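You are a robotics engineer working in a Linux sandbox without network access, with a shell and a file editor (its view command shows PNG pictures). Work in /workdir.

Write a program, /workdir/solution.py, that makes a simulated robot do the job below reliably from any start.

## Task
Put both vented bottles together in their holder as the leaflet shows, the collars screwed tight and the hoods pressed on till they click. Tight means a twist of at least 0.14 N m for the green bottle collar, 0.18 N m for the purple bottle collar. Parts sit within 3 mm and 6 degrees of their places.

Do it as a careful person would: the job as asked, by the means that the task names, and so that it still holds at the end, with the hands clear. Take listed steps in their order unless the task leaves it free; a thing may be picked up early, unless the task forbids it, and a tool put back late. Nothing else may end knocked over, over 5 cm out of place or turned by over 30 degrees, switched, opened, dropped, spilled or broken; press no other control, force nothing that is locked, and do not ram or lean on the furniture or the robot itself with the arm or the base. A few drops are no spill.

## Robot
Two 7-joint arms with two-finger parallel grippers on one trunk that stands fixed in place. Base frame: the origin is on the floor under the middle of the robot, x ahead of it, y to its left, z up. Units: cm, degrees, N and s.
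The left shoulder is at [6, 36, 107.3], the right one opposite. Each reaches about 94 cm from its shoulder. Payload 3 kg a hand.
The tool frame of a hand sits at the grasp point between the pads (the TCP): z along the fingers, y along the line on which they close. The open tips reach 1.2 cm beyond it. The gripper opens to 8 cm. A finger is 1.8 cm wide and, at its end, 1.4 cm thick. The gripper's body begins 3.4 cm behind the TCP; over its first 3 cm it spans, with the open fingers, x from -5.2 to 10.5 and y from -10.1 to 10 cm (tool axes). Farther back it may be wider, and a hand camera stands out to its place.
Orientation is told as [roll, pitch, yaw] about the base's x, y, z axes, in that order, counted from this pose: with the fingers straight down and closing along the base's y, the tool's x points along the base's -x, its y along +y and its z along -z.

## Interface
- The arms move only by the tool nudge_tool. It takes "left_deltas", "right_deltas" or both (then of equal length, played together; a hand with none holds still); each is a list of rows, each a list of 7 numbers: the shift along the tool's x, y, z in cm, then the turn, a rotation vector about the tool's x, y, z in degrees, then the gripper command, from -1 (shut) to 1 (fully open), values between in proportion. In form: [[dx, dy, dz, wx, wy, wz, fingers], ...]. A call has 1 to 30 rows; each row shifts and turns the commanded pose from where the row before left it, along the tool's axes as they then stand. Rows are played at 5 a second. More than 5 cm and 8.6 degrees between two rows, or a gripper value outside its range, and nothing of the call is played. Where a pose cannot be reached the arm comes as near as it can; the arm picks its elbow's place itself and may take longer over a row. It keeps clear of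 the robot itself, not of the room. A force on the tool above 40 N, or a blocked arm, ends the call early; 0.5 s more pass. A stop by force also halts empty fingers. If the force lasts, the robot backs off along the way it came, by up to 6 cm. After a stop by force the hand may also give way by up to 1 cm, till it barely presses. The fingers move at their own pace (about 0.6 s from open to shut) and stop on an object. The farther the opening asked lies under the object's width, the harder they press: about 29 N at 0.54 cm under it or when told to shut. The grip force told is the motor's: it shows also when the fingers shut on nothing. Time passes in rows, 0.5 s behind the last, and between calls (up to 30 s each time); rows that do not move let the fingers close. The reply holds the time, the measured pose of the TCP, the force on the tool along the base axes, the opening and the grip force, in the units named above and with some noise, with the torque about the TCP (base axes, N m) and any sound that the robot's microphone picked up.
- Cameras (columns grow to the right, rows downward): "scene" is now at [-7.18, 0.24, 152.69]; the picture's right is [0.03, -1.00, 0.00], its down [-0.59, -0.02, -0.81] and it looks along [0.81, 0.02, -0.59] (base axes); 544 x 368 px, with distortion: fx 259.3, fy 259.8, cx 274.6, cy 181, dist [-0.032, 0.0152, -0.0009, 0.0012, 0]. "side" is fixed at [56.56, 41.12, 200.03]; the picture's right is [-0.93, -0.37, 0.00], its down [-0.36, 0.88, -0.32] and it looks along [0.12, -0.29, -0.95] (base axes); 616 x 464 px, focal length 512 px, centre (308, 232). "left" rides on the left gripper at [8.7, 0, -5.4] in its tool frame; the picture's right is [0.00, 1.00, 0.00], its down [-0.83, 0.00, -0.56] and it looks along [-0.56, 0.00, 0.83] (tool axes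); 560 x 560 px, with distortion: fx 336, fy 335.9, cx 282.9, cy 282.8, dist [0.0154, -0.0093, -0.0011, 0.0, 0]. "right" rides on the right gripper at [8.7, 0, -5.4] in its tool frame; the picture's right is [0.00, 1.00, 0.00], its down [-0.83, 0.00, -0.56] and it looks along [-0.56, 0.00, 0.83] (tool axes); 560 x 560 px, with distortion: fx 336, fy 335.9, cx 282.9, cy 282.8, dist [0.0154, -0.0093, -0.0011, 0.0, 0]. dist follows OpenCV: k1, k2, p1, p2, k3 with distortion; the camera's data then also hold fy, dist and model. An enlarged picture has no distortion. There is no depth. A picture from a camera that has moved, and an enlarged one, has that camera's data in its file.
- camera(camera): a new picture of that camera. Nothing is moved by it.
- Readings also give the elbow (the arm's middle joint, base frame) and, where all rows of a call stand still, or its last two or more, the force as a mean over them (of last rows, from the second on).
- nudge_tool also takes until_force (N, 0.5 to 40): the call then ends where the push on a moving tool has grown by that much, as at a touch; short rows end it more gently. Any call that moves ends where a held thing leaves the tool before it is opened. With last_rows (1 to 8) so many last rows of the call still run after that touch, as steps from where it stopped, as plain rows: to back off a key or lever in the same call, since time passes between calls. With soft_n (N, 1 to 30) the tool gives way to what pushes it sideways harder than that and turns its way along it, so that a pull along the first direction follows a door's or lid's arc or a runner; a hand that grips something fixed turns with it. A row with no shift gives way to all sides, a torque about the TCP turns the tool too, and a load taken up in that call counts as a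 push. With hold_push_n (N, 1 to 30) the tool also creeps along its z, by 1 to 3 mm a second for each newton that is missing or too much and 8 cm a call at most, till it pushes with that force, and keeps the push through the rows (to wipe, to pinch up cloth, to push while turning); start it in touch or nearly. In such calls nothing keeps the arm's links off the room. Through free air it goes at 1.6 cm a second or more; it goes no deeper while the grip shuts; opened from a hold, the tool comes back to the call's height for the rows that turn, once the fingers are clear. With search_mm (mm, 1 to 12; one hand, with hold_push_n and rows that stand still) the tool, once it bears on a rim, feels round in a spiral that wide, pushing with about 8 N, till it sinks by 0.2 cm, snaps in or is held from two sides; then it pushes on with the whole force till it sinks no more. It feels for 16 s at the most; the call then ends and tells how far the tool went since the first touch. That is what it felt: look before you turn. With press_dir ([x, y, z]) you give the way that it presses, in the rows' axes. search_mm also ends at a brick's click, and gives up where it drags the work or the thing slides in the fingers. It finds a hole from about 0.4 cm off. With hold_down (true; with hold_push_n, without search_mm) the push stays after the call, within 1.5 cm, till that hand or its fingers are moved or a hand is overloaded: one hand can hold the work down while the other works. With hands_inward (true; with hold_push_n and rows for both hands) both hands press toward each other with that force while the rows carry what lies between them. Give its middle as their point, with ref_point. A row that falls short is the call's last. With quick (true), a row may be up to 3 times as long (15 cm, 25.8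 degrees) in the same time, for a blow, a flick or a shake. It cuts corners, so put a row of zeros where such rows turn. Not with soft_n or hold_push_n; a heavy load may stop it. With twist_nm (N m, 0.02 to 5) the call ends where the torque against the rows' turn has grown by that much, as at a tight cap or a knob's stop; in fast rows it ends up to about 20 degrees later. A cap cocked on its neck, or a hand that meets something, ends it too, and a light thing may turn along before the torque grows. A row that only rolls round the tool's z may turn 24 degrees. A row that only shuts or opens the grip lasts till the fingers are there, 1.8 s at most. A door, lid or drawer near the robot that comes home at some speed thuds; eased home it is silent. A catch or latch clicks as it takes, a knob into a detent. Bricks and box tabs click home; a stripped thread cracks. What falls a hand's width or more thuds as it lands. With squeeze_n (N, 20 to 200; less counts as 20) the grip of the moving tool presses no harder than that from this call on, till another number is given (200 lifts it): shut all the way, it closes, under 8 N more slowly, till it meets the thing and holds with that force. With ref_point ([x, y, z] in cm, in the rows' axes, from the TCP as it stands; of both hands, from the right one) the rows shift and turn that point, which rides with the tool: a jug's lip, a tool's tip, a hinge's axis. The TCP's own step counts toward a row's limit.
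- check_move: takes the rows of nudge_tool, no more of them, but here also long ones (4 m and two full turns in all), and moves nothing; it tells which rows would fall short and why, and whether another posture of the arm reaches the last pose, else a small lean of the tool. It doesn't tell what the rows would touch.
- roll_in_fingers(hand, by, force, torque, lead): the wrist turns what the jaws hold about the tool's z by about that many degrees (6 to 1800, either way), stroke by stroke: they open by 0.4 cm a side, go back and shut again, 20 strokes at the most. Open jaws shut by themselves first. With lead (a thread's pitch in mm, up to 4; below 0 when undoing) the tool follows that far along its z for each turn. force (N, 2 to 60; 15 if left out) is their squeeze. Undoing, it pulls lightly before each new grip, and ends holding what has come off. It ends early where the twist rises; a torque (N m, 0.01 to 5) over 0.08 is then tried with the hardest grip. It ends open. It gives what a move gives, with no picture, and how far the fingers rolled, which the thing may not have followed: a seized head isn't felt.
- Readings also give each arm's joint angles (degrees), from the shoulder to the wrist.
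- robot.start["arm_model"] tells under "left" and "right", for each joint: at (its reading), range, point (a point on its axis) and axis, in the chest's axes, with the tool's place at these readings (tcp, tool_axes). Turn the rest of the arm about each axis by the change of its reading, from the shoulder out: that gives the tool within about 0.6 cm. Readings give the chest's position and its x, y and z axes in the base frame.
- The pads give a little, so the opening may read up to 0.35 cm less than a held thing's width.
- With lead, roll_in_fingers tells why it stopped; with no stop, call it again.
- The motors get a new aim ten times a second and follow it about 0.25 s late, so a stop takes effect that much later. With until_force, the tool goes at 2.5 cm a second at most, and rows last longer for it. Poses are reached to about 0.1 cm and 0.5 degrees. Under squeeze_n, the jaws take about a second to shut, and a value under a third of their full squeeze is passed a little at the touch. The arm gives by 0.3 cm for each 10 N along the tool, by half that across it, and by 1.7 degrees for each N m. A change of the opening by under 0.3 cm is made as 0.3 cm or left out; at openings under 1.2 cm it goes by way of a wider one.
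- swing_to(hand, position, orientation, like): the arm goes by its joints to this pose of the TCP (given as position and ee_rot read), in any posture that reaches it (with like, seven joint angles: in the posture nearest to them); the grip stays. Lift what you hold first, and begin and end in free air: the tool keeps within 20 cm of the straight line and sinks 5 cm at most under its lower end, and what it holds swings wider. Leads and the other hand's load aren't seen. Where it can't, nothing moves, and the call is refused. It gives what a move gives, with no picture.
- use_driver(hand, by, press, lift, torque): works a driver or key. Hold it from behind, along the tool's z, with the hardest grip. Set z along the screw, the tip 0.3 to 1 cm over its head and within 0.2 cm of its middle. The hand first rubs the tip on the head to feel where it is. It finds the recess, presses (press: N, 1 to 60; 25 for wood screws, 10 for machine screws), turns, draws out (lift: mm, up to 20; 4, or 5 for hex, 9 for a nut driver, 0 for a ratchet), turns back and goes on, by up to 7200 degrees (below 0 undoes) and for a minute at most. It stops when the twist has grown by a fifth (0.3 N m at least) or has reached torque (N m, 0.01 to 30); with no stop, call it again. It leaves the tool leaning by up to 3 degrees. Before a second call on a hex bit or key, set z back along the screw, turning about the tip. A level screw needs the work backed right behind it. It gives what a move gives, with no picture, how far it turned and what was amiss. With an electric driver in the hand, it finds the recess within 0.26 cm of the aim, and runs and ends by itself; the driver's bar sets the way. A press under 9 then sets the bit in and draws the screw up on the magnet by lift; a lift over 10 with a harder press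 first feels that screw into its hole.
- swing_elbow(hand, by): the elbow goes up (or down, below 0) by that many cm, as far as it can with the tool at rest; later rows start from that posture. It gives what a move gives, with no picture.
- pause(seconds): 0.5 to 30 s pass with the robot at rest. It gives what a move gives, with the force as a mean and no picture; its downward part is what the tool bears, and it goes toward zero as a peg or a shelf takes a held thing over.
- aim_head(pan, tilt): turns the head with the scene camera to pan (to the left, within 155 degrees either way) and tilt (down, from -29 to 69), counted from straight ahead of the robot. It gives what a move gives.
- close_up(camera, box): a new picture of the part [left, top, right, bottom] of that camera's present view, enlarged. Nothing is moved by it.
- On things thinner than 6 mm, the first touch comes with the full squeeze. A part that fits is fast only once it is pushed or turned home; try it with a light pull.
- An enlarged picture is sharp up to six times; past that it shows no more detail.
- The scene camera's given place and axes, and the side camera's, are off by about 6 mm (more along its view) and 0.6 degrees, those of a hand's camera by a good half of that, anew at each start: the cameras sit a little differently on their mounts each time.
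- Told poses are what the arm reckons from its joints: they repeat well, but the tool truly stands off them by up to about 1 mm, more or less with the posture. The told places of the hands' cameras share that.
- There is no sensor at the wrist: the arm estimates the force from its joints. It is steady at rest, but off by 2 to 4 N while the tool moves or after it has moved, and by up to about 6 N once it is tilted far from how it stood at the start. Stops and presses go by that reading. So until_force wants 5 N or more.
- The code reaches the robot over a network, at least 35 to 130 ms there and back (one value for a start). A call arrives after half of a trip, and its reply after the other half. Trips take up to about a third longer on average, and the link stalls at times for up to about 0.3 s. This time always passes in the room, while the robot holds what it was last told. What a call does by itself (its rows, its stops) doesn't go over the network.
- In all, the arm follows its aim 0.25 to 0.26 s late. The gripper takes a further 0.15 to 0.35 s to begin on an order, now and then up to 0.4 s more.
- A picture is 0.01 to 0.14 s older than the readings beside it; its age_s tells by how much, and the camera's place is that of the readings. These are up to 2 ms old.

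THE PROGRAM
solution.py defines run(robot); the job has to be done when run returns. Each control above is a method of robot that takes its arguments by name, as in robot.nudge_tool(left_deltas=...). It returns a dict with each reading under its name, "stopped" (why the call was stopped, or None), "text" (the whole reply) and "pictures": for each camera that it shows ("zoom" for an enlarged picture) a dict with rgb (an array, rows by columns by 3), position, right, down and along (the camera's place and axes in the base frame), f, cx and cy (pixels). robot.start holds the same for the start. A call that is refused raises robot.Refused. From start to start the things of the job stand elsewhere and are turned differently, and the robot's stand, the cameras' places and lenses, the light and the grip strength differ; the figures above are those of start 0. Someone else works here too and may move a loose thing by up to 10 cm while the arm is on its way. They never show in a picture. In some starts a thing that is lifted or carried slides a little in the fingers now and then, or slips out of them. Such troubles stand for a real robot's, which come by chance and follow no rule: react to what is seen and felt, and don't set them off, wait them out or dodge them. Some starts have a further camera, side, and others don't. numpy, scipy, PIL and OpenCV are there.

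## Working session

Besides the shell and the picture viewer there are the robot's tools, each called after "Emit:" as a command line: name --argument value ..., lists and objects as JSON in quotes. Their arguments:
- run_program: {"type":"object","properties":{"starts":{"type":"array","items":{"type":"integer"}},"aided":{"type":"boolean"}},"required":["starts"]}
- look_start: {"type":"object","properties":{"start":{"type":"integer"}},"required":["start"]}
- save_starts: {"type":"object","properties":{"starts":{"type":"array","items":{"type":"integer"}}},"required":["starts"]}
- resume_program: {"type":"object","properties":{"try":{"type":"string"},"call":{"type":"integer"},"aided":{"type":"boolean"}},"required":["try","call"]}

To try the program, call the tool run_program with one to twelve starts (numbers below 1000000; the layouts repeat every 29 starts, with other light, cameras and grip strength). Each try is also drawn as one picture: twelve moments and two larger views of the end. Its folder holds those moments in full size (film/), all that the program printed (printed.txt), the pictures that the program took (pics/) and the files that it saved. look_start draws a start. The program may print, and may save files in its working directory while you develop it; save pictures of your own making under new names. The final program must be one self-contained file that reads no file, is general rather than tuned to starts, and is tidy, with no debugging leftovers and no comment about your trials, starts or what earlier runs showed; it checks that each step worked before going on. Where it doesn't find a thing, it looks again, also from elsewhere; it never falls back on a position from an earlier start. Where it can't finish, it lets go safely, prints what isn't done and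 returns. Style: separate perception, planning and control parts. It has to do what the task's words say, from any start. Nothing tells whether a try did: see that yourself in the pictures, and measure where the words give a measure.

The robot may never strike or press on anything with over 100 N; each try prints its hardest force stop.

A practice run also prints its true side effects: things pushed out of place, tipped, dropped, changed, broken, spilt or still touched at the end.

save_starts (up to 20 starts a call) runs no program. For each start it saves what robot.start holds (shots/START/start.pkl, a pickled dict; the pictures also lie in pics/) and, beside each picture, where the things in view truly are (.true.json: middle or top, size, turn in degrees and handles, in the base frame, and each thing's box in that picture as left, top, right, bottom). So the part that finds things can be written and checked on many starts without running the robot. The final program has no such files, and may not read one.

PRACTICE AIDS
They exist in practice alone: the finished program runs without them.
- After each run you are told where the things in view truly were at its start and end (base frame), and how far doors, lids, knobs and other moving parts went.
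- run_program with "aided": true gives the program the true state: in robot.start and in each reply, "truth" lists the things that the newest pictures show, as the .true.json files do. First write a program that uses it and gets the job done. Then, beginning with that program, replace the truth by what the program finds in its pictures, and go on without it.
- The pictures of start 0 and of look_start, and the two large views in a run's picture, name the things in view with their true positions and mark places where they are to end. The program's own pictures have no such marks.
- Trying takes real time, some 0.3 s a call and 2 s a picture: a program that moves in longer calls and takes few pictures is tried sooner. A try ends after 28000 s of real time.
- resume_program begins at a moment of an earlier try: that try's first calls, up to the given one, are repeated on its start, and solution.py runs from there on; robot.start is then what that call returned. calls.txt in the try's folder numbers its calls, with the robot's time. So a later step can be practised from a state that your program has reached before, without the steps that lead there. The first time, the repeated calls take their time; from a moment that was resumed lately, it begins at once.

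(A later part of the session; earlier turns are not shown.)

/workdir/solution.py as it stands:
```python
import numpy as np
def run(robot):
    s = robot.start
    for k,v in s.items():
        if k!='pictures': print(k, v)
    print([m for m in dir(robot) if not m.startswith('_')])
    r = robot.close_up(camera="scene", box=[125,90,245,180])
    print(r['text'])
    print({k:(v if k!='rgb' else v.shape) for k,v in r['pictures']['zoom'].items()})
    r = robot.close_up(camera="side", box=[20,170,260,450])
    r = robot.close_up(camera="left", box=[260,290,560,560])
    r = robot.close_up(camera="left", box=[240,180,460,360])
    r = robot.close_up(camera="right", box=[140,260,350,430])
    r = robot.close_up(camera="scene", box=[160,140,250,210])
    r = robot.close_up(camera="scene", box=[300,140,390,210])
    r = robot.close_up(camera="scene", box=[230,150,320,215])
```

View /workdir/runs/002_start0/pics/001_zoom.png

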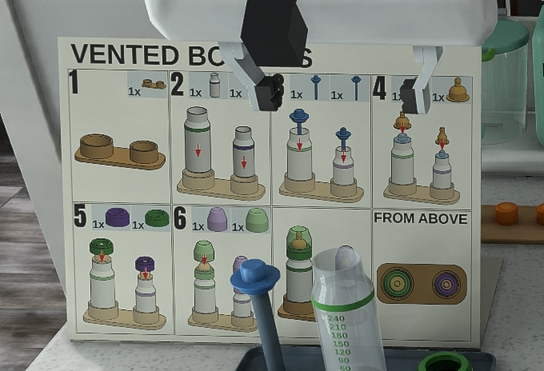

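View /workdir/runs/002_start0/pics/002_zoom.png

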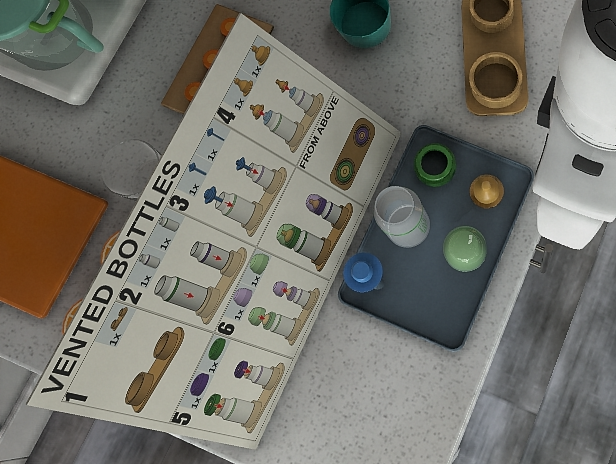

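View /workdir/runs/002_start0/pics/003_zoom.png

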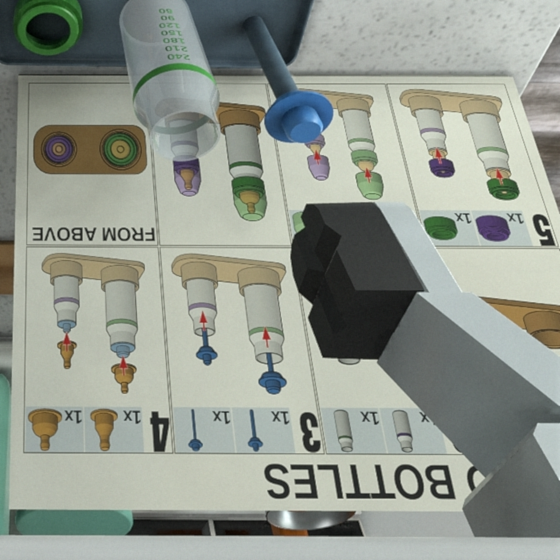

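View /workdir/runs/002_start0/pics/004_zoom.png

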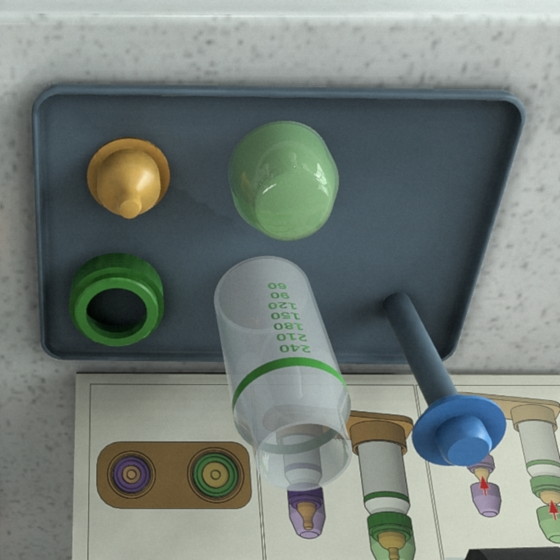

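View /workdir/runs/002_start0/pics/006_zoom.png

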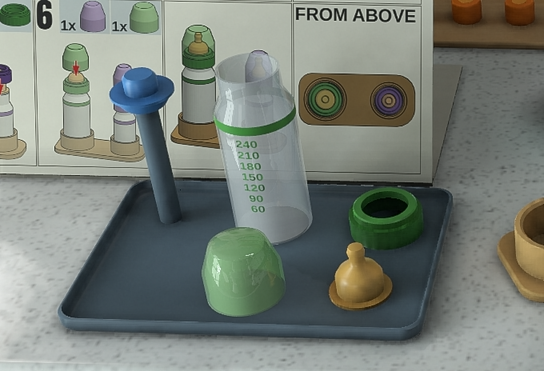

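View /workdir/runs/002_start0/pics/008_zoom.png

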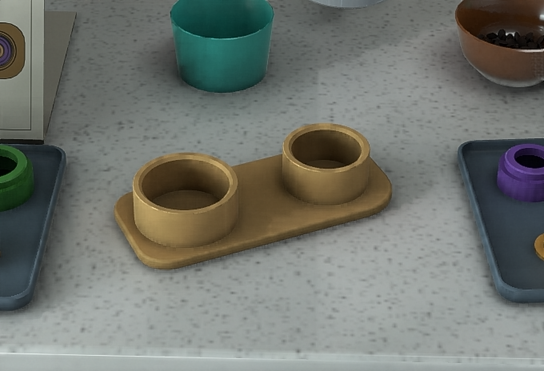

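```bash
cd /workdir; cat > /tmp/a.py <<'EOF'
import pickle, json, glob, numpy as np
from PIL import Image
for i in range(15):
    s = pickle.load(open(f'shots/{i}/start.pkl','rb'))
    T = {}
    for f in glob.glob(f'shots/{i}/pics/*.true.json'):
        for t in json.load(open(f))['things']:
            T[t['name']] = t
    print('---', i, list(s['pictures'].keys()), s['left_position'], s['left_ee_rot'], s['right_position'], s['right_ee_rot'], s['head pan, tilt'], s['chest position'], s['pictures']['scene']['position'])
    for n in sorted(T):
        t=T[n]
        print('   %-22s'%n, t['centre'], t['size'], t['yaw'], t['tilt'], t['foot_top_z'])
EOF
python3 /tmp/a.py
```

```text
--- 0 ['scene', 'right', 'left', 'side'] [56.97, 19.92, 127.89] [0.0, 0.0, -0.1] [50.31, -21.33, 122.07] [0.0, 0.0, 0.0] [1.5, 36.0] [-0.02, -0.0, 107.28] [ -7.18   0.24 152.69]
   green bottle collar    [75.9, 20.0, 92.5] [5.4, 5.4, 2.2] 179.0 0 [91.4, 93.6]
   green teat hood        [68.0, 28.6, 93.6] [5.4, 5.4, 4.5] 179.0 0 [91.4, 95.9]
   narrow latex teat      [70.5, -18.4, 93.4] [3.4, 3.4, 4.0] -175.0 0 [91.4, 95.4]
   narrow vent tube       [79.9, -33.6, 96.6] [3.4, 3.4, 8.6] -175.0 0 [92.3, 100.9]
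   purple bottle collar   [77.9, -17.2, 92.5] [4.4, 4.4, 2.2] -175.0 0 [91.4, 93.6]
   purple teat hood       [70.7, -26.4, 93.6] [4.4, 4.4, 4.5] -175.0 0 [91.4, 95.9]
   short bottle rack      [74.6, -25.5, 94.7] [25.0, 17.0, 7.5] -85.0 0 [91.0, 98.5]
   short vented bottle    [78.7, -25.6, 96.6] [4.6, 4.6, 10.5] -85.0 0 [91.4, 101.9]
   tall bottle rack       [72.0, 28.0, 96.2] [25.0, 17.0, 10.5] -91.0 0 [91.0, 101.5]
   tall vented bottle     [76.0, 28.5, 98.1] [5.6, 5.6, 13.5] -91.0 0 [91.4, 104.9]
   twin bottle holder     [75.0, 1.8, 92.8] [19.0, 8.4, 3.6] -65.0 0 [91.0, 94.6]
   wide latex teat        [68.4, 20.6, 93.4] [4.4, 4.4, 4.0] 179.0 0 [91.4, 95.4]
   wide vent tube         [76.6, 36.5, 98.1] [4.4, 4.4, 11.6] 179.0 0 [92.3, 103.9]
--- 1 ['scene', 'right', 'left', 'side'] [50.64, 22.35, 125.68] [0.0, -0.1, 0.0] [51.99, -19.11, 123.62] [-0.1, 0.1, -0.1] [3.7, 35.9] [-0.01, -0.0, 107.31] [ -7.19   0.61 152.71]
   green bottle collar    [74.9, 24.7, 92.5] [5.4, 5.4, 2.2] -180.0 0 [91.4, 93.6]
   green teat hood        [66.9, 33.2, 93.6] [5.4, 5.4, 4.5] -180.0 0 [91.4, 95.9]
   narrow latex teat      [68.1, -16.4, 93.4] [3.4, 3.4, 4.0] -169.0 0 [91.4, 95.4]
   narrow vent tube       [79.1, -30.5, 96.6] [3.4, 3.4, 8.6] -169.0 0 [92.3, 100.9]
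   purple bottle collar   [75.4, -14.4, 92.5] [4.4, 4.4, 2.2] -169.0 0 [91.4, 93.6]
   purple teat hood       [69.2, -24.4, 93.6] [4.4, 4.4, 4.5] -169.0 0 [91.4, 95.9]
   short bottle rack      [73.0, -23.1, 94.7] [25.0, 17.0, 7.5] -79.0 0 [91.0, 98.5]
   short vented bottle    [77.0, -22.8, 96.6] [4.6, 4.6, 10.5] -79.0 0 [91.4, 101.9]
   tall bottle rack       [70.9, 32.7, 96.2] [25.0, 17.0, 10.5] -90.0 0 [91.0, 101.5]
   tall vented bottle     [74.9, 33.2, 98.1] [5.6, 5.6, 13.5] -90.0 0 [91.4, 104.9]
   twin bottle holder     [76.9, 2.7, 92.8] [19.0, 8.4, 3.6] -85.0 0 [91.0, 94.6]
   wide latex teat        [67.4, 25.2, 93.4] [4.4, 4.4, 4.0] -180.0 0 [91.4, 95.4]
   wide vent tube         [75.3, 41.2, 98.1] [4.4, 4.4, 11.6] -180.0 0 [92.3, 103.9]
--- 2 ['scene', 'right', 'left', 'side'] [48.01, 20.07, 122.97] [0.2, 0.1, -0.1] [59.48, -23.94, 123.21] [0.0, 0.0, -0.1] [4.7, 35.1] [0.0, 0.0, 107.3] [ -7.15   0.76 152.84]
   green bottle collar    [75.3, 19.8, 92.5] [5.4, 5.4, 2.2] -180.0 0 [91.4, 93.6]
   green teat hood        [67.3, 28.2, 93.6] [5.4, 5.4, 4.5] -180.0 0 [91.4, 95.9]
   narrow latex teat      [73.4, -14.6, 93.4] [3.4, 3.4, 4.0] 175.0 0 [91.4, 95.4]
   narrow vent tube       [80.1, -31.2, 96.6] [3.4, 3.4, 8.6] 175.0 0 [92.3, 100.9]
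   purple bottle collar   [80.9, -14.7, 92.5] [4.4, 4.4, 2.2] 175.0 0 [91.4, 93.6]
   purple teat hood       [72.2, -22.5, 93.6] [4.4, 4.4, 4.5] 175.0 0 [91.4, 95.9]
   short bottle rack      [76.3, -22.4, 94.7] [25.0, 17.0, 7.5] -95.0 0 [91.0, 98.5]
   short vented bottle    [80.2, -23.2, 96.6] [4.6, 4.6, 10.5] -95.0 0 [91.4, 101.9]
   tall bottle rack       [71.3, 27.8, 96.2] [25.0, 17.0, 10.5] -90.0 0 [91.0, 101.5]
   tall vented bottle     [75.3, 28.3, 98.1] [5.6, 5.6, 13.5] -90.0 0 [91.4, 104.9]
   twin bottle holder     [73.3, 3.1, 92.8] [19.0, 8.4, 3.6] -98.0 0 [91.0, 94.6]
   wide latex teat        [67.8, 20.2, 93.4] [4.4, 4.4, 4.0] -180.0 0 [91.4, 95.4]
   wide vent tube         [75.7, 36.3, 98.1] [4.4, 4.4, 11.6] -180.0 0 [92.3, 103.9]
--- 3 ['scene', 'right', 'left', 'side'] [45.79, 24.87, 126.53] [0.0, 0.0, -0.2] [51.14, -18.79, 122.35] [0.0, 0.0, -0.1] [4.8, 35.0] [0.01, 0.01, 107.31] [ -7.15   0.78 152.85]
   green bottle collar    [74.5, 19.6, 92.5] [5.4, 5.4, 2.2] 177.0 0 [91.4, 93.6]
   green teat hood        [66.9, 28.4, 93.6] [5.4, 5.4, 4.5] 177.0 0 [91.4, 95.9]
   narrow latex teat      [72.4, -17.3, 93.4] [3.4, 3.4, 4.0] -178.0 0 [91.4, 95.4]
   narrow vent tube       [81.0, -33.0, 96.6] [3.4, 3.4, 8.6] -178.0 0 [92.3, 100.9]
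   purple bottle collar   [79.8, -16.5, 92.5] [4.4, 4.4, 2.2] -178.0 0 [91.4, 93.6]
   purple teat hood       [72.2, -25.3, 93.6] [4.4, 4.4, 4.5] -178.0 0 [91.4, 95.9]
   short bottle rack      [76.2, -24.7, 94.7] [25.0, 17.0, 7.5] -88.0 0 [91.0, 98.5]
   short vented bottle    [80.2, -25.0, 96.6] [4.6, 4.6, 10.5] -88.0 0 [91.4, 101.9]
   tall bottle rack       [70.9, 27.7, 96.2] [25.0, 17.0, 10.5] -93.0 0 [91.0, 101.5]
   tall vented bottle     [74.9, 28.1, 98.1] [5.6, 5.6, 13.5] -93.0 0 [91.4, 104.9]
   twin bottle holder     [78.8, 1.5, 92.8] [19.0, 8.4, 3.6] -74.0 0 [91.0, 94.6]
   wide latex teat        [67.1, 20.4, 93.4] [4.4, 4.4, 4.0] 177.0 0 [91.4, 95.4]
   wide vent tube         [75.8, 36.0, 98.1] [4.4, 4.4, 11.6] 177.0 0 [92.3, 103.9]
--- 4 ['scene', 'right', 'left', 'side'] [61.75, 24.46, 120.2] [0.0, 0.0, -0.1] [49.66, -22.57, 117.39] [0.0, 0.0, -0.1] [3.5, 35.1] [-0.0, 0.0, 107.3] [ -7.14   0.57 152.84]
   bottle leaflet         [91.5, 38.5, 104.3] [42.0, 19.3, 26.5] -90.0 0 [91.0, 117.5]
   green bottle collar    [75.9, 20.8, 92.5] [5.4, 5.4, 2.2] -179.0 0 [91.4, 93.6]
   green teat hood        [67.7, 29.1, 93.6] [5.4, 5.4, 4.5] -179.0 0 [91.4, 95.9]
   narrow latex teat      [70.1, -14.0, 93.4] [3.4, 3.4, 4.0] -177.0 0 [91.4, 95.4]
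   narrow vent tube       [79.0, -29.5, 96.6] [3.4, 3.4, 8.6] -177.0 0 [92.3, 100.9]
   purple bottle collar   [77.6, -13.1, 92.5] [4.4, 4.4, 2.2] -177.0 0 [91.4, 93.6]
   purple teat hood       [70.1, -22.0, 93.6] [4.4, 4.4, 4.5] -177.0 0 [91.4, 95.9]
   short bottle rack      [74.0, -21.3, 94.7] [25.0, 17.0, 7.5] -87.0 0 [91.0, 98.5]
   short vented bottle    [78.1, -21.5, 96.6] [4.6, 4.6, 10.5] -87.0 0 [91.4, 101.9]
   tall bottle rack       [71.8, 28.7, 96.2] [25.0, 17.0, 10.5] -89.0 0 [91.0, 101.5]
   tall vented bottle     [75.7, 29.3, 98.1] [5.6, 5.6, 13.5] -89.0 0 [91.4, 104.9]
   twin bottle holder     [78.1, 4.7, 92.8] [19.0, 8.4, 3.6] -87.0 0 [91.0, 94.6]
   wide latex teat        [68.4, 21.2, 93.4] [4.4, 4.4, 4.0] -179.0 0 [91.4, 95.4]
   wide vent tube         [76.1, 37.3, 98.1] [4.4, 4.4, 11.6] -179.0 0 [92.3, 103.9]
--- 5 ['scene', 'right', 'left', 'side'] [59.83, 22.99, 122.0] [0.0, 0.1, 0.0] [52.34, -26.68, 123.92] [0.0, -0.1, -0.1] [2.9, 36.0] [0.0, -0.02, 107.3] [ -7.19   0.47 152.69]
   bottle leaflet         [91.5, 38.5, 104.3] [42.0, 19.3, 26.5] -90.0 0 [91.0, 117.5]
   green bottle collar    [75.2, 19.8, 92.5] [5.4, 5.4, 2.2] 177.0 0 [91.4, 93.6]
   green teat hood        [67.6, 28.7, 93.6] [5.4, 5.4, 4.5] 177.0 0 [91.4, 95.9]
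   narrow latex teat      [70.4, -15.4, 93.4] [3.4, 3.4, 4.0] -169.0 0 [91.4, 95.4]
   narrow vent tube       [81.2, -29.6, 96.6] [3.4, 3.4, 8.6] -169.0 0 [92.3, 100.9]
   purple bottle collar   [77.6, -13.5, 92.5] [4.4, 4.4, 2.2] -169.0 0 [91.4, 93.6]
   purple teat hood       [71.4, -23.4, 93.6] [4.4, 4.4, 4.5] -169.0 0 [91.4, 95.9]
   short bottle rack      [75.2, -22.1, 94.7] [25.0, 17.0, 7.5] -79.0 0 [91.0, 98.5]
   short vented bottle    [79.2, -21.9, 96.6] [4.6, 4.6, 10.5] -79.0 0 [91.4, 101.9]
   tall bottle rack       [71.6, 28.0, 96.2] [25.0, 17.0, 10.5] -93.0 0 [91.0, 101.5]
   tall vented bottle     [75.6, 28.3, 98.1] [5.6, 5.6, 13.5] -93.0 0 [91.4, 104.9]
   twin bottle holder     [74.4, 2.9, 92.8] [19.0, 8.4, 3.6] -92.0 0 [91.0, 94.6]
   wide latex teat        [67.7, 20.7, 93.4] [4.4, 4.4, 4.0] 177.0 0 [91.4, 95.4]
   wide vent tube         [76.5, 36.3, 98.1] [4.4, 4.4, 11.6] 177.0 0 [92.3, 103.9]
--- 6 ['scene', 'right', 'left', 'side'] [60.42, 24.52, 122.69] [0.0, 0.0, -0.1] [57.74, -24.16, 127.26] [0.0, 0.0, -0.1] [1.8, 35.1] [-0.02, 0.0, 107.31] [ -7.13   0.28 152.83]
   bottle leaflet         [91.5, 38.5, 104.3] [42.0, 19.3, 26.5] -90.0 0 [91.0, 117.5]
   green bottle collar    [76.5, 20.5, 92.5] [5.4, 5.4, 2.2] 180.0 0 [91.4, 93.6]
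   green teat hood        [68.5, 29.0, 93.6] [5.4, 5.4, 4.5] 180.0 0 [91.4, 95.9]
   narrow latex teat      [73.0, -17.6, 93.4] [3.4, 3.4, 4.0] -179.0 0 [91.4, 95.4]
   narrow vent tube       [81.2, -33.5, 96.6] [3.4, 3.4, 8.6] -179.0 0 [92.3, 100.9]
   purple bottle collar   [80.5, -17.1, 92.5] [4.4, 4.4, 2.2] -179.0 0 [91.4, 93.6]
   purple teat hood       [72.6, -25.6, 93.6] [4.4, 4.4, 4.5] -179.0 0 [91.4, 95.9]
   short bottle rack      [76.6, -25.1, 94.7] [25.0, 17.0, 7.5] -89.0 0 [91.0, 98.5]
   short vented bottle    [80.6, -25.6, 96.6] [4.6, 4.6, 10.5] -89.0 0 [91.4, 101.9]
   tall bottle rack       [72.5, 28.5, 96.2] [25.0, 17.0, 10.5] -90.0 0 [91.0, 101.5]
   tall vented bottle     [76.5, 29.0, 98.1] [5.6, 5.6, 13.5] -90.0 0 [91.4, 104.9]
   twin bottle holder     [78.6, 2.3, 92.8] [19.0, 8.4, 3.6] -91.0 0 [91.0, 94.6]
   wide latex teat        [69.0, 21.0, 93.4] [4.4, 4.4, 4.0] 180.0 0 [91.4, 95.4]
   wide vent tube         [77.0, 37.0, 98.1] [4.4, 4.4, 11.6] 180.0 0 [92.3, 103.9]
--- 7 ['scene', 'right', 'left', 'side'] [49.99, 29.43, 127.57] [0.0, 0.0, 0.0] [53.59, -18.94, 125.19] [0.0, 0.0, 0.0] [-1.5, 26.9] [0.01, 0.0, 107.3] [ -6.73  -0.24 154.19]
   green bottle collar    [74.8, 22.3, 92.5] [5.4, 5.4, 2.2] -180.0 0 [91.4, 93.6]
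   green teat hood        [66.7, 30.8, 93.6] [5.4, 5.4, 4.5] -180.0 0 [91.4, 95.9]
   narrow latex teat      [71.3, -14.8, 93.4] [3.4, 3.4, 4.0] -173.0 0 [91.4, 95.4]
   narrow vent tube       [81.0, -29.7, 96.6] [3.4, 3.4, 8.6] -173.0 0 [92.3, 100.9]
   purple bottle collar   [78.7, -13.4, 92.5] [4.4, 4.4, 2.2] -173.0 0 [91.4, 93.6]
   purple teat hood       [71.7, -22.8, 93.6] [4.4, 4.4, 4.5] -173.0 0 [91.4, 95.9]
   short bottle rack      [75.6, -21.8, 94.7] [25.0, 17.0, 7.5] -83.0 0 [91.0, 98.5]
   short vented bottle    [79.6, -21.9, 96.6] [4.6, 4.6, 10.5] -83.0 0 [91.4, 101.9]
   tall bottle rack       [70.7, 30.3, 96.2] [25.0, 17.0, 10.5] -90.0 0 [91.0, 101.5]
   tall vented bottle     [74.7, 30.8, 98.1] [5.6, 5.6, 13.5] -90.0 0 [91.4, 104.9]
   twin bottle holder     [76.6, 4.2, 92.8] [19.0, 8.4, 3.6] -103.0 0 [91.0, 94.6]
   wide latex teat        [67.3, 22.8, 93.4] [4.4, 4.4, 4.0] -180.0 0 [91.4, 95.4]
   wide vent tube         [75.2, 38.8, 98.1] [4.4, 4.4, 11.6] -180.0 0 [92.3, 103.9]
--- 8 ['scene', 'right', 'left', 'side'] [53.22, 22.63, 124.65] [-0.1, 0.0, 0.1] [56.78, -17.4, 123.92] [0.0, 0.0, 0.0] [-0.2, 35.8] [-0.0, -0.01, 107.3] [-7.1600e+00 -3.0000e-02  1.5273e+02]
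   green bottle collar    [76.5, 20.5, 92.5] [5.4, 5.4, 2.2] 180.0 0 [91.4, 93.6]
   green teat hood        [68.5, 29.0, 93.6] [5.4, 5.4, 4.5] 180.0 0 [91.4, 95.9]
   narrow latex teat      [70.1, -13.1, 93.4] [3.4, 3.4, 4.0] 179.0 0 [91.4, 95.4]
   narrow vent tube       [77.9, -29.2, 96.6] [3.4, 3.4, 8.6] 179.0 0 [92.3, 100.9]
   purple bottle collar   [77.6, -12.7, 92.5] [4.4, 4.4, 2.2] 179.0 0 [91.4, 93.6]
   purple teat hood       [69.5, -21.1, 93.6] [4.4, 4.4, 4.5] 179.0 0 [91.4, 95.9]
   short bottle rack      [73.5, -20.7, 94.7] [25.0, 17.0, 7.5] -91.0 0 [91.0, 98.5]
   short vented bottle    [77.5, -21.2, 96.6] [4.6, 4.6, 10.5] -91.0 0 [91.4, 101.9]
   tall bottle rack       [72.5, 28.5, 96.2] [25.0, 17.0, 10.5] -90.0 0 [91.0, 101.5]
   tall vented bottle     [76.5, 29.0, 98.1] [5.6, 5.6, 13.5] -90.0 0 [91.4, 104.9]
   twin bottle holder     [70.1, 4.4, 92.8] [19.0, 8.4, 3.6] -84.0 0 [91.0, 94.6]
   wide latex teat        [69.0, 21.0, 93.4] [4.4, 4.4, 4.0] 180.0 0 [91.4, 95.4]
   wide vent tube         [77.0, 37.0, 98.1] [4.4, 4.4, 11.6] 180.0 0 [92.3, 103.9]
--- 9 ['scene', 'right', 'left', 'side'] [52.06, 23.43, 125.87] [0.0, 0.0, 0.0] [57.52, -30.56, 124.97] [0.0, 0.0, 0.0] [-0.2, 34.1] [0.02, 0.0, 107.29] [-7.0600e+00 -3.0000e-02  1.5301e+02]
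   green bottle collar    [76.5, 20.5, 92.5] [5.4, 5.4, 2.2] 180.0 0 [91.4, 93.6]
   green teat hood        [68.5, 29.0, 93.6] [5.4, 5.4, 4.5] 180.0 0 [91.4, 95.9]
   narrow latex teat      [70.4, -17.8, 93.4] [3.4, 3.4, 4.0] -163.0 0 [91.4, 95.4]
   narrow vent tube       [82.6, -30.8, 96.6] [3.4, 3.4, 8.6] -163.0 0 [92.3, 100.9]
   purple bottle collar   [77.4, -15.2, 92.5] [4.4, 4.4, 2.2] -163.0 0 [91.4, 93.6]
   purple teat hood       [72.2, -25.6, 93.6] [4.4, 4.4, 4.5] -163.0 0 [91.4, 95.9]
   short bottle rack      [75.9, -24.0, 94.7] [25.0, 17.0, 7.5] -73.0 0 [91.0, 98.5]
   short vented bottle    [79.8, -23.3, 96.6] [4.6, 4.6, 10.5] -73.0 0 [91.4, 101.9]
   tall bottle rack       [72.5, 28.5, 96.2] [25.0, 17.0, 10.5] -90.0 0 [91.0, 101.5]
   tall vented bottle     [76.5, 29.0, 98.1] [5.6, 5.6, 13.5] -90.0 0 [91.4, 104.9]
   twin bottle holder     [78.6, 2.8, 92.8] [19.0, 8.4, 3.6] -99.0 0 [91.0, 94.6]
   wide latex teat        [69.0, 21.0, 93.4] [4.4, 4.4, 4.0] 180.0 0 [91.4, 95.4]
   wide vent tube         [77.0, 37.0, 98.1] [4.4, 4.4, 11.6] 180.0 0 [92.3, 103.9]
--- 10 ['scene', 'right', 'left', 'side'] [62.13, 29.55, 118.03] [0.0, 0.0, 0.0] [60.57, -31.9, 126.56] [0.0, -0.2, 0.0] [3.4, 34.3] [-0.01, 0.01, 107.29] [ -7.09   0.55 152.96]
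   bottle leaflet         [91.5, 38.5, 104.3] [42.0, 19.3, 26.5] -90.0 0 [91.0, 117.5]
   green bottle collar    [75.9, 19.2, 92.5] [5.4, 5.4, 2.2] -179.0 0 [91.4, 93.6]
   green teat hood        [67.6, 27.5, 93.6] [5.4, 5.4, 4.5] -179.0 0 [91.4, 95.9]
   narrow latex teat      [73.1, -18.7, 93.4] [3.4, 3.4, 4.0] 173.0 0 [91.4, 95.4]
   narrow vent tube       [79.0, -35.6, 96.6] [3.4, 3.4, 8.6] 173.0 0 [92.3, 100.9]
   purple bottle collar   [80.6, -19.1, 92.5] [4.4, 4.4, 2.2] 173.0 0 [91.4, 93.6]
   purple teat hood       [71.6, -26.5, 93.6] [4.4, 4.4, 4.5] 173.0 0 [91.4, 95.9]
   short bottle rack      [75.6, -26.5, 94.7] [25.0, 17.0, 7.5] -97.0 0 [91.0, 98.5]
   short vented bottle    [79.5, -27.6, 96.6] [4.6, 4.6, 10.5] -97.0 0 [91.4, 101.9]
   tall bottle rack       [71.7, 27.1, 96.2] [25.0, 17.0, 10.5] -89.0 0 [91.0, 101.5]
   tall vented bottle     [75.6, 27.7, 98.1] [5.6, 5.6, 13.5] -89.0 0 [91.4, 104.9]
   twin bottle holder     [71.3, -1.0, 92.8] [19.0, 8.4, 3.6] -92.0 0 [91.0, 94.6]
   wide latex teat        [68.3, 19.5, 93.4] [4.4, 4.4, 4.0] -179.0 0 [91.4, 95.4]
   wide vent tube         [75.9, 35.7, 98.1] [4.4, 4.4, 11.6] -179.0 0 [92.3, 103.9]
--- 11 ['scene', 'right', 'left', 'side'] [50.02, 28.14, 120.02] [0.0, 0.1, -0.1] [49.14, -22.71, 122.69] [0.1, 0.1, 0.0] [3.4, 34.8] [0.0, 0.01, 107.29] [ -7.12   0.55 152.88]
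   green bottle collar    [75.2, 20.5, 92.5] [5.4, 5.4, 2.2] -180.0 0 [91.4, 93.6]
   green teat hood        [67.1, 28.9, 93.6] [5.4, 5.4, 4.5] -180.0 0 [91.4, 95.9]
   narrow latex teat      [70.9, -14.7, 93.4] [3.4, 3.4, 4.0] -176.0 0 [91.4, 95.4]
   narrow vent tube       [80.0, -30.1, 96.6] [3.4, 3.4, 8.6] -176.0 0 [92.3, 100.9]
   purple bottle collar   [78.4, -13.7, 92.5] [4.4, 4.4, 2.2] -176.0 0 [91.4, 93.6]
   purple teat hood       [71.0, -22.8, 93.6] [4.4, 4.4, 4.5] -176.0 0 [91.4, 95.9]
   short bottle rack      [74.9, -22.0, 94.7] [25.0, 17.0, 7.5] -86.0 0 [91.0, 98.5]
   short vented bottle    [79.0, -22.2, 96.6] [4.6, 4.6, 10.5] -86.0 0 [91.4, 101.9]
   tall bottle rack       [71.1, 28.5, 96.2] [25.0, 17.0, 10.5] -90.0 0 [91.0, 101.5]
   tall vented bottle     [75.1, 29.0, 98.1] [5.6, 5.6, 13.5] -90.0 0 [91.4, 104.9]
   twin bottle holder     [72.0, 3.4, 92.8] [19.0, 8.4, 3.6] -95.0 0 [91.0, 94.6]
   wide latex teat        [67.7, 20.9, 93.4] [4.4, 4.4, 4.0] -180.0 0 [91.4, 95.4]
   wide vent tube         [75.6, 37.0, 98.1] [4.4, 4.4, 11.6] -180.0 0 [92.3, 103.9]
--- 12 ['scene', 'right', 'left', 'side'] [55.72, 21.14, 121.04] [0.0, 0.0, 0.0] [60.07, -17.72, 119.44] [0.0, 0.0, 0.0] [-1.4, 35.3] [0.0, 0.0, 107.31] [ -7.14  -0.22 152.8 ]
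   bottle leaflet         [91.5, 38.5, 104.3] [42.0, 19.3, 26.5] -90.0 0 [91.0, 117.5]
   coffee bean dish       [94.0, -18.0, 93.3] [10.0, 9.5, 4.6] -90.0 0 [91.0, 95.6]
   dark coffee pod        [91.0, -34.0, 92.3] [3.6, 3.4, 2.7] -90.0 0 [91.0, 93.7]
   green bottle collar    [76.5, 20.5, 92.5] [5.4, 5.4, 2.2] 180.0 0 [91.4, 93.6]
   green teat hood        [68.5, 29.0, 93.6] [5.4, 5.4, 4.5] 180.0 0 [91.4, 95.9]
   narrow latex teat      [72.9, -15.4, 93.4] [3.4, 3.4, 4.0] 166.0 0 [91.4, 95.4]
   narrow vent tube       [76.7, -32.9, 96.6] [3.4, 3.4, 8.6] 166.0 0 [92.3, 100.9]
   purple bottle collar   [80.3, -16.8, 92.5] [4.4, 4.4, 2.2] 166.0 0 [91.4, 93.6]
   purple teat hood       [70.4, -23.1, 93.6] [4.4, 4.4, 4.5] 166.0 0 [91.4, 95.9]
   short bottle rack      [74.4, -23.6, 94.7] [25.0, 17.0, 7.5] -104.0 0 [91.0, 98.5]
   short vented bottle    [78.2, -25.0, 96.6] [4.6, 4.6, 10.5] -104.0 0 [91.4, 101.9]
   tall bottle rack       [72.5, 28.5, 96.2] [25.0, 17.0, 10.5] -90.0 0 [91.0, 101.5]
   tall vented bottle     [76.5, 29.0, 98.1] [5.6, 5.6, 13.5] -90.0 0 [91.4, 104.9]
   twin bottle holder     [76.1, 2.2, 92.8] [19.0, 8.4, 3.6] -87.0 0 [91.0, 94.6]
   wide latex teat        [69.0, 21.0, 93.4] [4.4, 4.4, 4.0] 180.0 0 [91.4, 95.4]
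   wide vent tube         [77.0, 37.0, 98.1] [4.4, 4.4, 11.6] 180.0 0 [92.3, 103.9]
--- 13 ['scene', 'right', 'left', 'side'] [63.0, 24.32, 127.03] [0.0, 0.0, 0.0] [55.9, -24.91, 118.67] [0.0, 0.0, -0.1] [5.5, 34.7] [0.01, -0.01, 107.29] [ -7.14   0.89 152.9 ]
   bottle leaflet         [91.5, 38.5, 104.3] [42.0, 19.3, 26.5] -90.0 0 [91.0, 117.5]
   dark coffee pod        [91.0, -34.0, 92.3] [3.6, 3.4, 2.7] -90.0 0 [91.0, 93.7]
   green bottle collar    [75.6, 23.6, 92.5] [5.4, 5.4, 2.2] -179.0 0 [91.4, 93.6]
   green teat hood        [67.5, 32.0, 93.6] [5.4, 5.4, 4.5] -179.0 0 [91.4, 95.9]
   narrow latex teat      [71.4, -18.1, 93.4] [3.4, 3.4, 4.0] -172.0 0 [91.4, 95.4]
   narrow vent tube       [81.5, -32.8, 96.6] [3.4, 3.4, 8.6] -172.0 0 [92.3, 100.9]
   purple bottle collar   [78.8, -16.5, 92.5] [4.4, 4.4, 2.2] -172.0 0 [91.4, 93.6]
   purple teat hood       [72.0, -26.1, 93.6] [4.4, 4.4, 4.5] -172.0 0 [91.4, 95.9]
   short bottle rack      [75.9, -25.0, 94.7] [25.0, 17.0, 7.5] -82.0 0 [91.0, 98.5]
   short vented bottle    [79.9, -25.0, 96.6] [4.6, 4.6, 10.5] -82.0 0 [91.4, 101.9]
   tall bottle rack       [71.5, 31.5, 96.2] [25.0, 17.0, 10.5] -89.0 0 [91.0, 101.5]
   tall vented bottle     [75.5, 32.1, 98.1] [5.6, 5.6, 13.5] -89.0 0 [91.4, 104.9]
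   twin bottle holder     [70.3, 5.2, 92.8] [19.0, 8.4, 3.6] -86.0 0 [91.0, 94.6]
   wide latex teat        [68.1, 24.0, 93.4] [4.4, 4.4, 4.0] -179.0 0 [91.4, 95.4]
   wide vent tube         [75.9, 40.1, 98.1] [4.4, 4.4, 11.6] -179.0 0 [92.3, 103.9]
--- 14 ['scene', 'right', 'left', 'side'] [48.82, 23.59, 120.17] [0.2, 0.0, -0.1] [58.66, -16.51, 121.52] [0.0, 0.0, 0.0] [4.2, 34.9] [0.01, 0.01, 107.3] [ -7.13   0.68 152.87]
   green bottle collar    [76.1, 21.8, 92.5] [5.4, 5.4, 2.2] 179.0 0 [91.4, 93.6]
   green teat hood        [68.3, 30.5, 93.6] [5.4, 5.4, 4.5] 179.0 0 [91.4, 95.9]
   narrow latex teat      [72.9, -13.3, 93.4] [3.4, 3.4, 4.0] 178.0 0 [91.4, 95.4]
   narrow vent tube       [80.4, -29.6, 96.6] [3.4, 3.4, 8.6] 178.0 0 [92.3, 100.9]
   purple bottle collar   [80.5, -13.0, 92.5] [4.4, 4.4, 2.2] 178.0 0 [91.4, 93.6]
   purple teat hood       [72.2, -21.3, 93.6] [4.4, 4.4, 4.5] 178.0 0 [91.4, 95.9]
   short bottle rack      [76.2, -20.9, 94.7] [25.0, 17.0, 7.5] -92.0 0 [91.0, 98.5]
   short vented bottle    [80.2, -21.5, 96.6] [4.6, 4.6, 10.5] -92.0 0 [91.4, 101.9]
   tall bottle rack       [72.3, 29.9, 96.2] [25.0, 17.0, 10.5] -91.0 0 [91.0, 101.5]
   tall vented bottle     [76.3, 30.3, 98.1] [5.6, 5.6, 13.5] -91.0 0 [91.4, 104.9]
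   twin bottle holder     [69.2, 4.4, 92.8] [19.0, 8.4, 3.6] -101.0 0 [91.0, 94.6]
   wide latex teat        [68.6, 22.5, 93.4] [4.4, 4.4, 4.0] 179.0 0 [91.4, 95.4]
   wide vent tube         [76.9, 38.3, 98.1] [4.4, 4.4, 11.6] 179.0 0 [92.3, 103.9]
```

```bash
cd /workdir; mkdir -p dev/out; cat > /tmp/b.py <<'EOF'
import pickle, numpy as np, cv2
ims=[]
for i in range(15):
    s = pickle.load(open(f'shots/{i}/start.pkl','rb'))
    im = s['pictures']['scene']['rgb'].copy()
    cv2.putText(im,str(i),(5,25),0,0.9,(255,255,0),2)
    ims.append(im)
def sheet(ims,n):
    while len(ims)%n: ims.append(np.zeros_like(ims[0]))
    return np.vstack([np.hstack(ims[k:k+n]) for k in range(0,len(ims),n)])
cv2.imwrite('dev/out/scenes_a.png', sheet(ims[:9],3)[:,:,::-1])
cv2.imwrite('dev/out/scenes_b.png', sheet(ims[9:],3)[:,:,::-1])
EOF
python3 /tmp/b.py
```

```text
(no output)
```

View /workdir/dev/out/scenes_a.png

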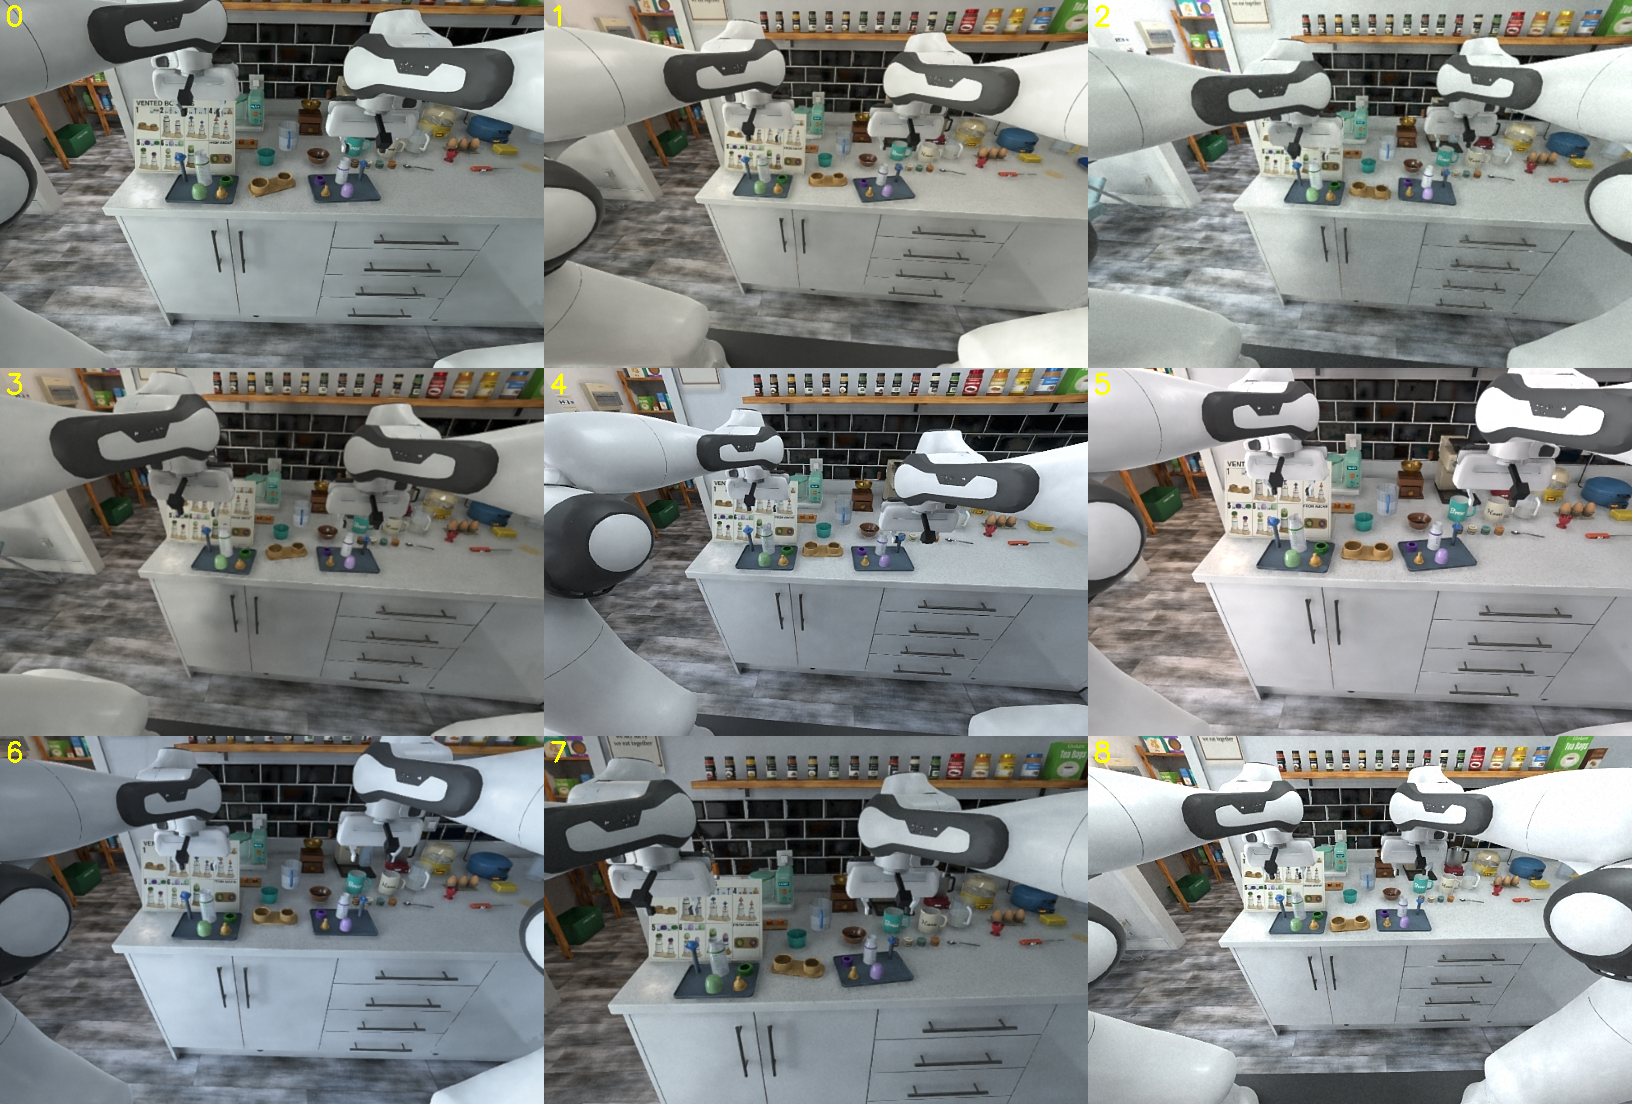

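View /workdir/dev/out/scenes_b.png

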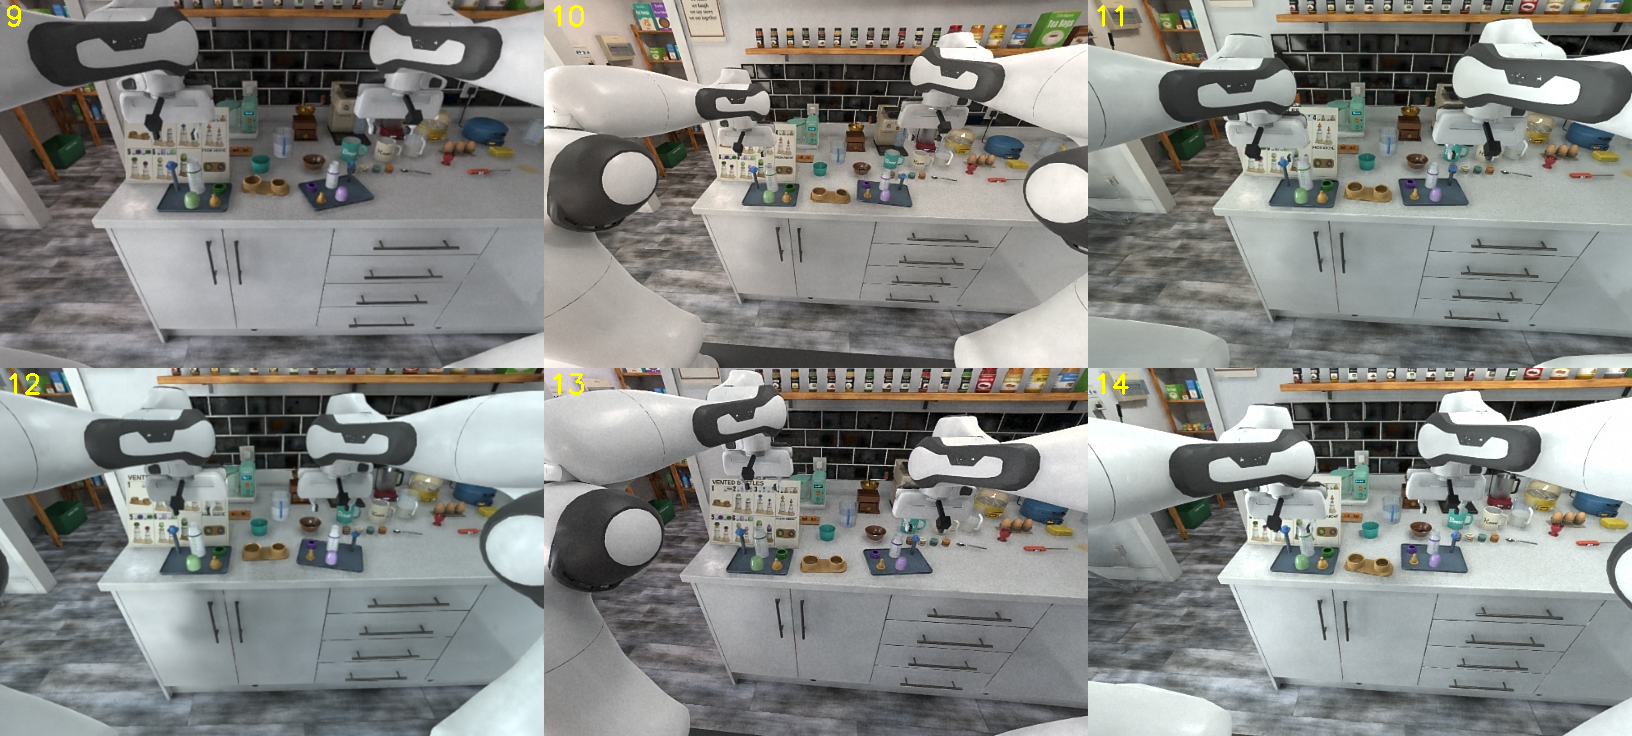

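```bash
cd /workdir; cat > dev/base.py <<'EOF'
import numpy as np, cv2, pickle, time
from scipy.spatial.transform import Rotation as Rot
np.set_printoptions(precision=2, suppress=True, linewidth=160)
R0 = np.diag([-1., 1., -1.])
def rpy(r=0, p=0, y=0):
    return Rot.from_euler('xyz', [r, p, y], degrees=True).as_matrix() @ R0
class Bot:
    def __init__(s, robot):
        s.r = robot; s.last = dict(robot.start); s.grip = {'left': 1., 'right': 1.}
        for h in s.grip:
            w = s.last[h+'_grip_width']
            s.grip[h] = -1. if s.last[h+'_gripper_force'] > 3 else min(1, w/4-1)
        s.shots = []
    def call(s, name, **k):
        r = getattr(s.r, name)(**k)
        s.last.update(r)
        return r
    def pose(s, h):
        return np.array(s.last[h+'_position'], float), rpy(*s.last[h+'_ee_rot'])
    def rows(s, h, way, step=3.5, turn=7.5, grip=None):
        p, R = s.pose(h); g = s.grip[h] if grip is None else grip
        out = []
        for q, Q in way:
            q = np.array(q, float); Q = R if Q is None else Q
            w = Rot.from_matrix(R.T @ Q).as_rotvec()
            n = max(1, int(np.ceil(max(np.linalg.norm(q-p)/step, np.degrees(np.linalg.norm(w))/turn))))
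            d = (q-p)/n
            for i in range(n):
                out.append([*(R.T @ d), *np.degrees(w/n), g])
                R = R @ Rot.from_rotvec(w/n).as_matrix()
            p = q
        return [[float(v) for v in r] for r in out]
    def go(s, h, *way, step=3.5, turn=7.5, grip=None, **k):
        if grip is not None: s.grip[h] = grip
        rows = s.rows(h, way, step, turn)
        for i in range(0, len(rows), 30):
            r = s.call('nudge_tool', **{h+'_deltas': rows[i:i+30]}, **k)
            if r['stopped']:
                print('  stopped:', r['stopped']); break
        return r
    def fingers(s, h, width, **k):
        s.grip[h] = float(np.clip(width/4-1, -1, 1))
        return s.call('nudge_tool', **{h+'_deltas': [[0,0,0,0,0,0,s.grip[h]]]*k.pop('n',1)}, **k)
    def st(s, h, tag=''):
        L = s.last
        print(tag, 't', L['time_s'], h, L[h+'_position'], L[h+'_ee_rot'], 'F', L[h+'_wrist_force'], 'T', L[h+'_ft_torque'], 'w', L[h+'_grip_width'], L[h+'_gripper_force'], 'J', L[h+'_joint angles'])
    def truth(s, name=None):
        if not hasattr(s, 'T'): s.T = {}
        for t in s.last.get('truth', []): s.T[t['name']] = t
        return s.T if name is None else s.T[name]
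    def shot(s, cam, box=None, tag=''):
        r = s.call('camera', camera=cam) if box is None else s.call('close_up', camera=cam, box=[int(b) for b in box])
        p = dict(r['pictures'][cam if box is None else 'zoom'])
        p['tag'] = tag; p['cam'] = cam; p['truth'] = r.get('truth')
        p['read'] = {k: v for k, v in s.last.items() if k not in ('pictures', 'truth', 'text', 'arm_model')}
        s.shots.append(p); s.truth()
        return p
    def save(s):
        pickle.dump(s.shots, open('shots.pkl', 'wb'))
def project(p, X):
    d = np.atleast_2d(X) - p['position']
    z = d @ p['along']
    return np.stack([p['cx'] + p['f']*(d @ p['right'])/z, p['cy'] + p.get('fy', p['f'])*(d @ p['down'])/z], -1)
def zoom_on(b, cam, ref, X, half, tag=''):
    u = project(ref, np.array(X, float))[0]
    H, W = ref['rgb'].shape[:2]
    hw = half*ref['f']/((np.array(X)-ref['position']) @ ref['along']); hh = hw*H/W
    return b.shot(cam, [max(0,u[0]-hw), max(0,u[1]-hh), min(W,u[0]+hw), min(H,u[1]+hh)], tag)
EOF
cat > dev/e1.py <<'EOF'
def run(robot):
    b = Bot(robot); T = b.truth()
    r = b.go('left', ([62, 22, 120], rpy()))
    print(r.keys()); print(r['text']); print(list(r['pictures']))
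    r = b.call('camera', camera='left'); print(r.keys(), r['text'], {k:v for k,v in r['pictures']['left'].items() if k!='rgb'})
    # level views of the left rack
    R = rpy(0, -35, 0)
    b.go('left', ([60, 27, 110], R)); b.st('left')
    ref = b.shot('left')
    for n in ['tall vented bottle','wide vent tube','wide latex teat','green bottle collar','green teat hood']:
        t = T[n]; c = np.array(t['centre'])
        if 'tube' in n: c[2] += 4
        zoom_on(b, 'left', ref, c, 8 if 'bottle' in n and 'collar' not in n else 4, n)
    b.go('right', ([62, -25, 108], R)); b.st('right')
    ref = b.shot('right')
    for n in ['short vented bottle','narrow vent tube','narrow latex teat','purple bottle collar','purple teat hood']:
        t = T[n]; c = np.array(t['centre'])
        if 'tube' in n: c[2] += 3
        zoom_on(b, 'right', ref, c, 7 if 'bottle' in n and 'collar' not in n else 4, n)
    b.go('left', ([62, 30, 120], rpy()))
    b.go('right', ([70, 2, 108], rpy())); b.st('right')
    ref = b.shot('right')
    zoom_on(b, 'right', ref, T['twin bottle holder']['centre'], 11, 'holder')
    b.go('right', ([60, -8, 118], rpy())); b.st('right')
    ref = b.shot('scene')
    zoom_on(b, 'scene', ref, [60,-8,124], 20, 'hand')
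    b.go('right', ([60, -8, 118], rpy(0,0,90))); b.st('right')
    zoom_on(b, 'scene', ref, [60,-8,124], 20, 'hand')
    b.go('left', ([60, 24, 116], rpy(0,-50,-90))); b.st('left')
    b.shot('left')
    b.go('right', ([60, -8, 118], rpy(0,0,0))); b.st('right')
    b.shot('left')
    b.fingers('right', 3)
    b.shot('left'); b.shot('right')
    zoom_on(b, 'scene', ref, [60,-8,124], 20, 'hand')
    b.save()
EOF
cat dev/base.py dev/e1.py > solution.py
cat > dev/sheet.py <<'EOF'
import sys, pickle, numpy as np, cv2, glob
def sheet(ims, n, size=None):
    H = max(i.shape[0] for i in ims); W = max(i.shape[1] for i in ims)
    if size: W = H = size
    out = []
    for im in ims:
        if size:
            k = size/max(im.shape[:2]); im = cv2.resize(im, None, fx=k, fy=k, interpolation=cv2.INTER_AREA)
        o = np.zeros((H, W, 3), np.uint8); o[:im.shape[0], :im.shape[1]] = im[:H,:W]; out.append(o)
    while len(out) % n: out.append(np.zeros_like(out[0]))
    return np.vstack([np.hstack(out[k:k+n]) for k in range(0, len(out), n)])
if __name__ == '__main__':
    run = sys.argv[1]; n = int(sys.argv[2]); size = int(sys.argv[3])
    S = pickle.load(open(glob.glob(f'/workdir/runs/{run}*/shots.pkl')[0], 'rb'))
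    idx = [int(a) for a in sys.argv[4:]] or range(len(S))
    ims = []
    for i in idx:
        im = S[i]['rgb'].copy()
        if S[i]['cam'] in ('left', 'right'): im = im[::-1, ::-1].copy()
        cv2.putText(im, f"{i} {S[i]['tag']}", (5, 22), 0, 0.7, (255, 0, 0), 2); ims.append(im)
    cv2.imwrite('/workdir/dev/out/s.png', sheet(ims, n, size)[:, :, ::-1])
EOF
```

```text
(no output)
```

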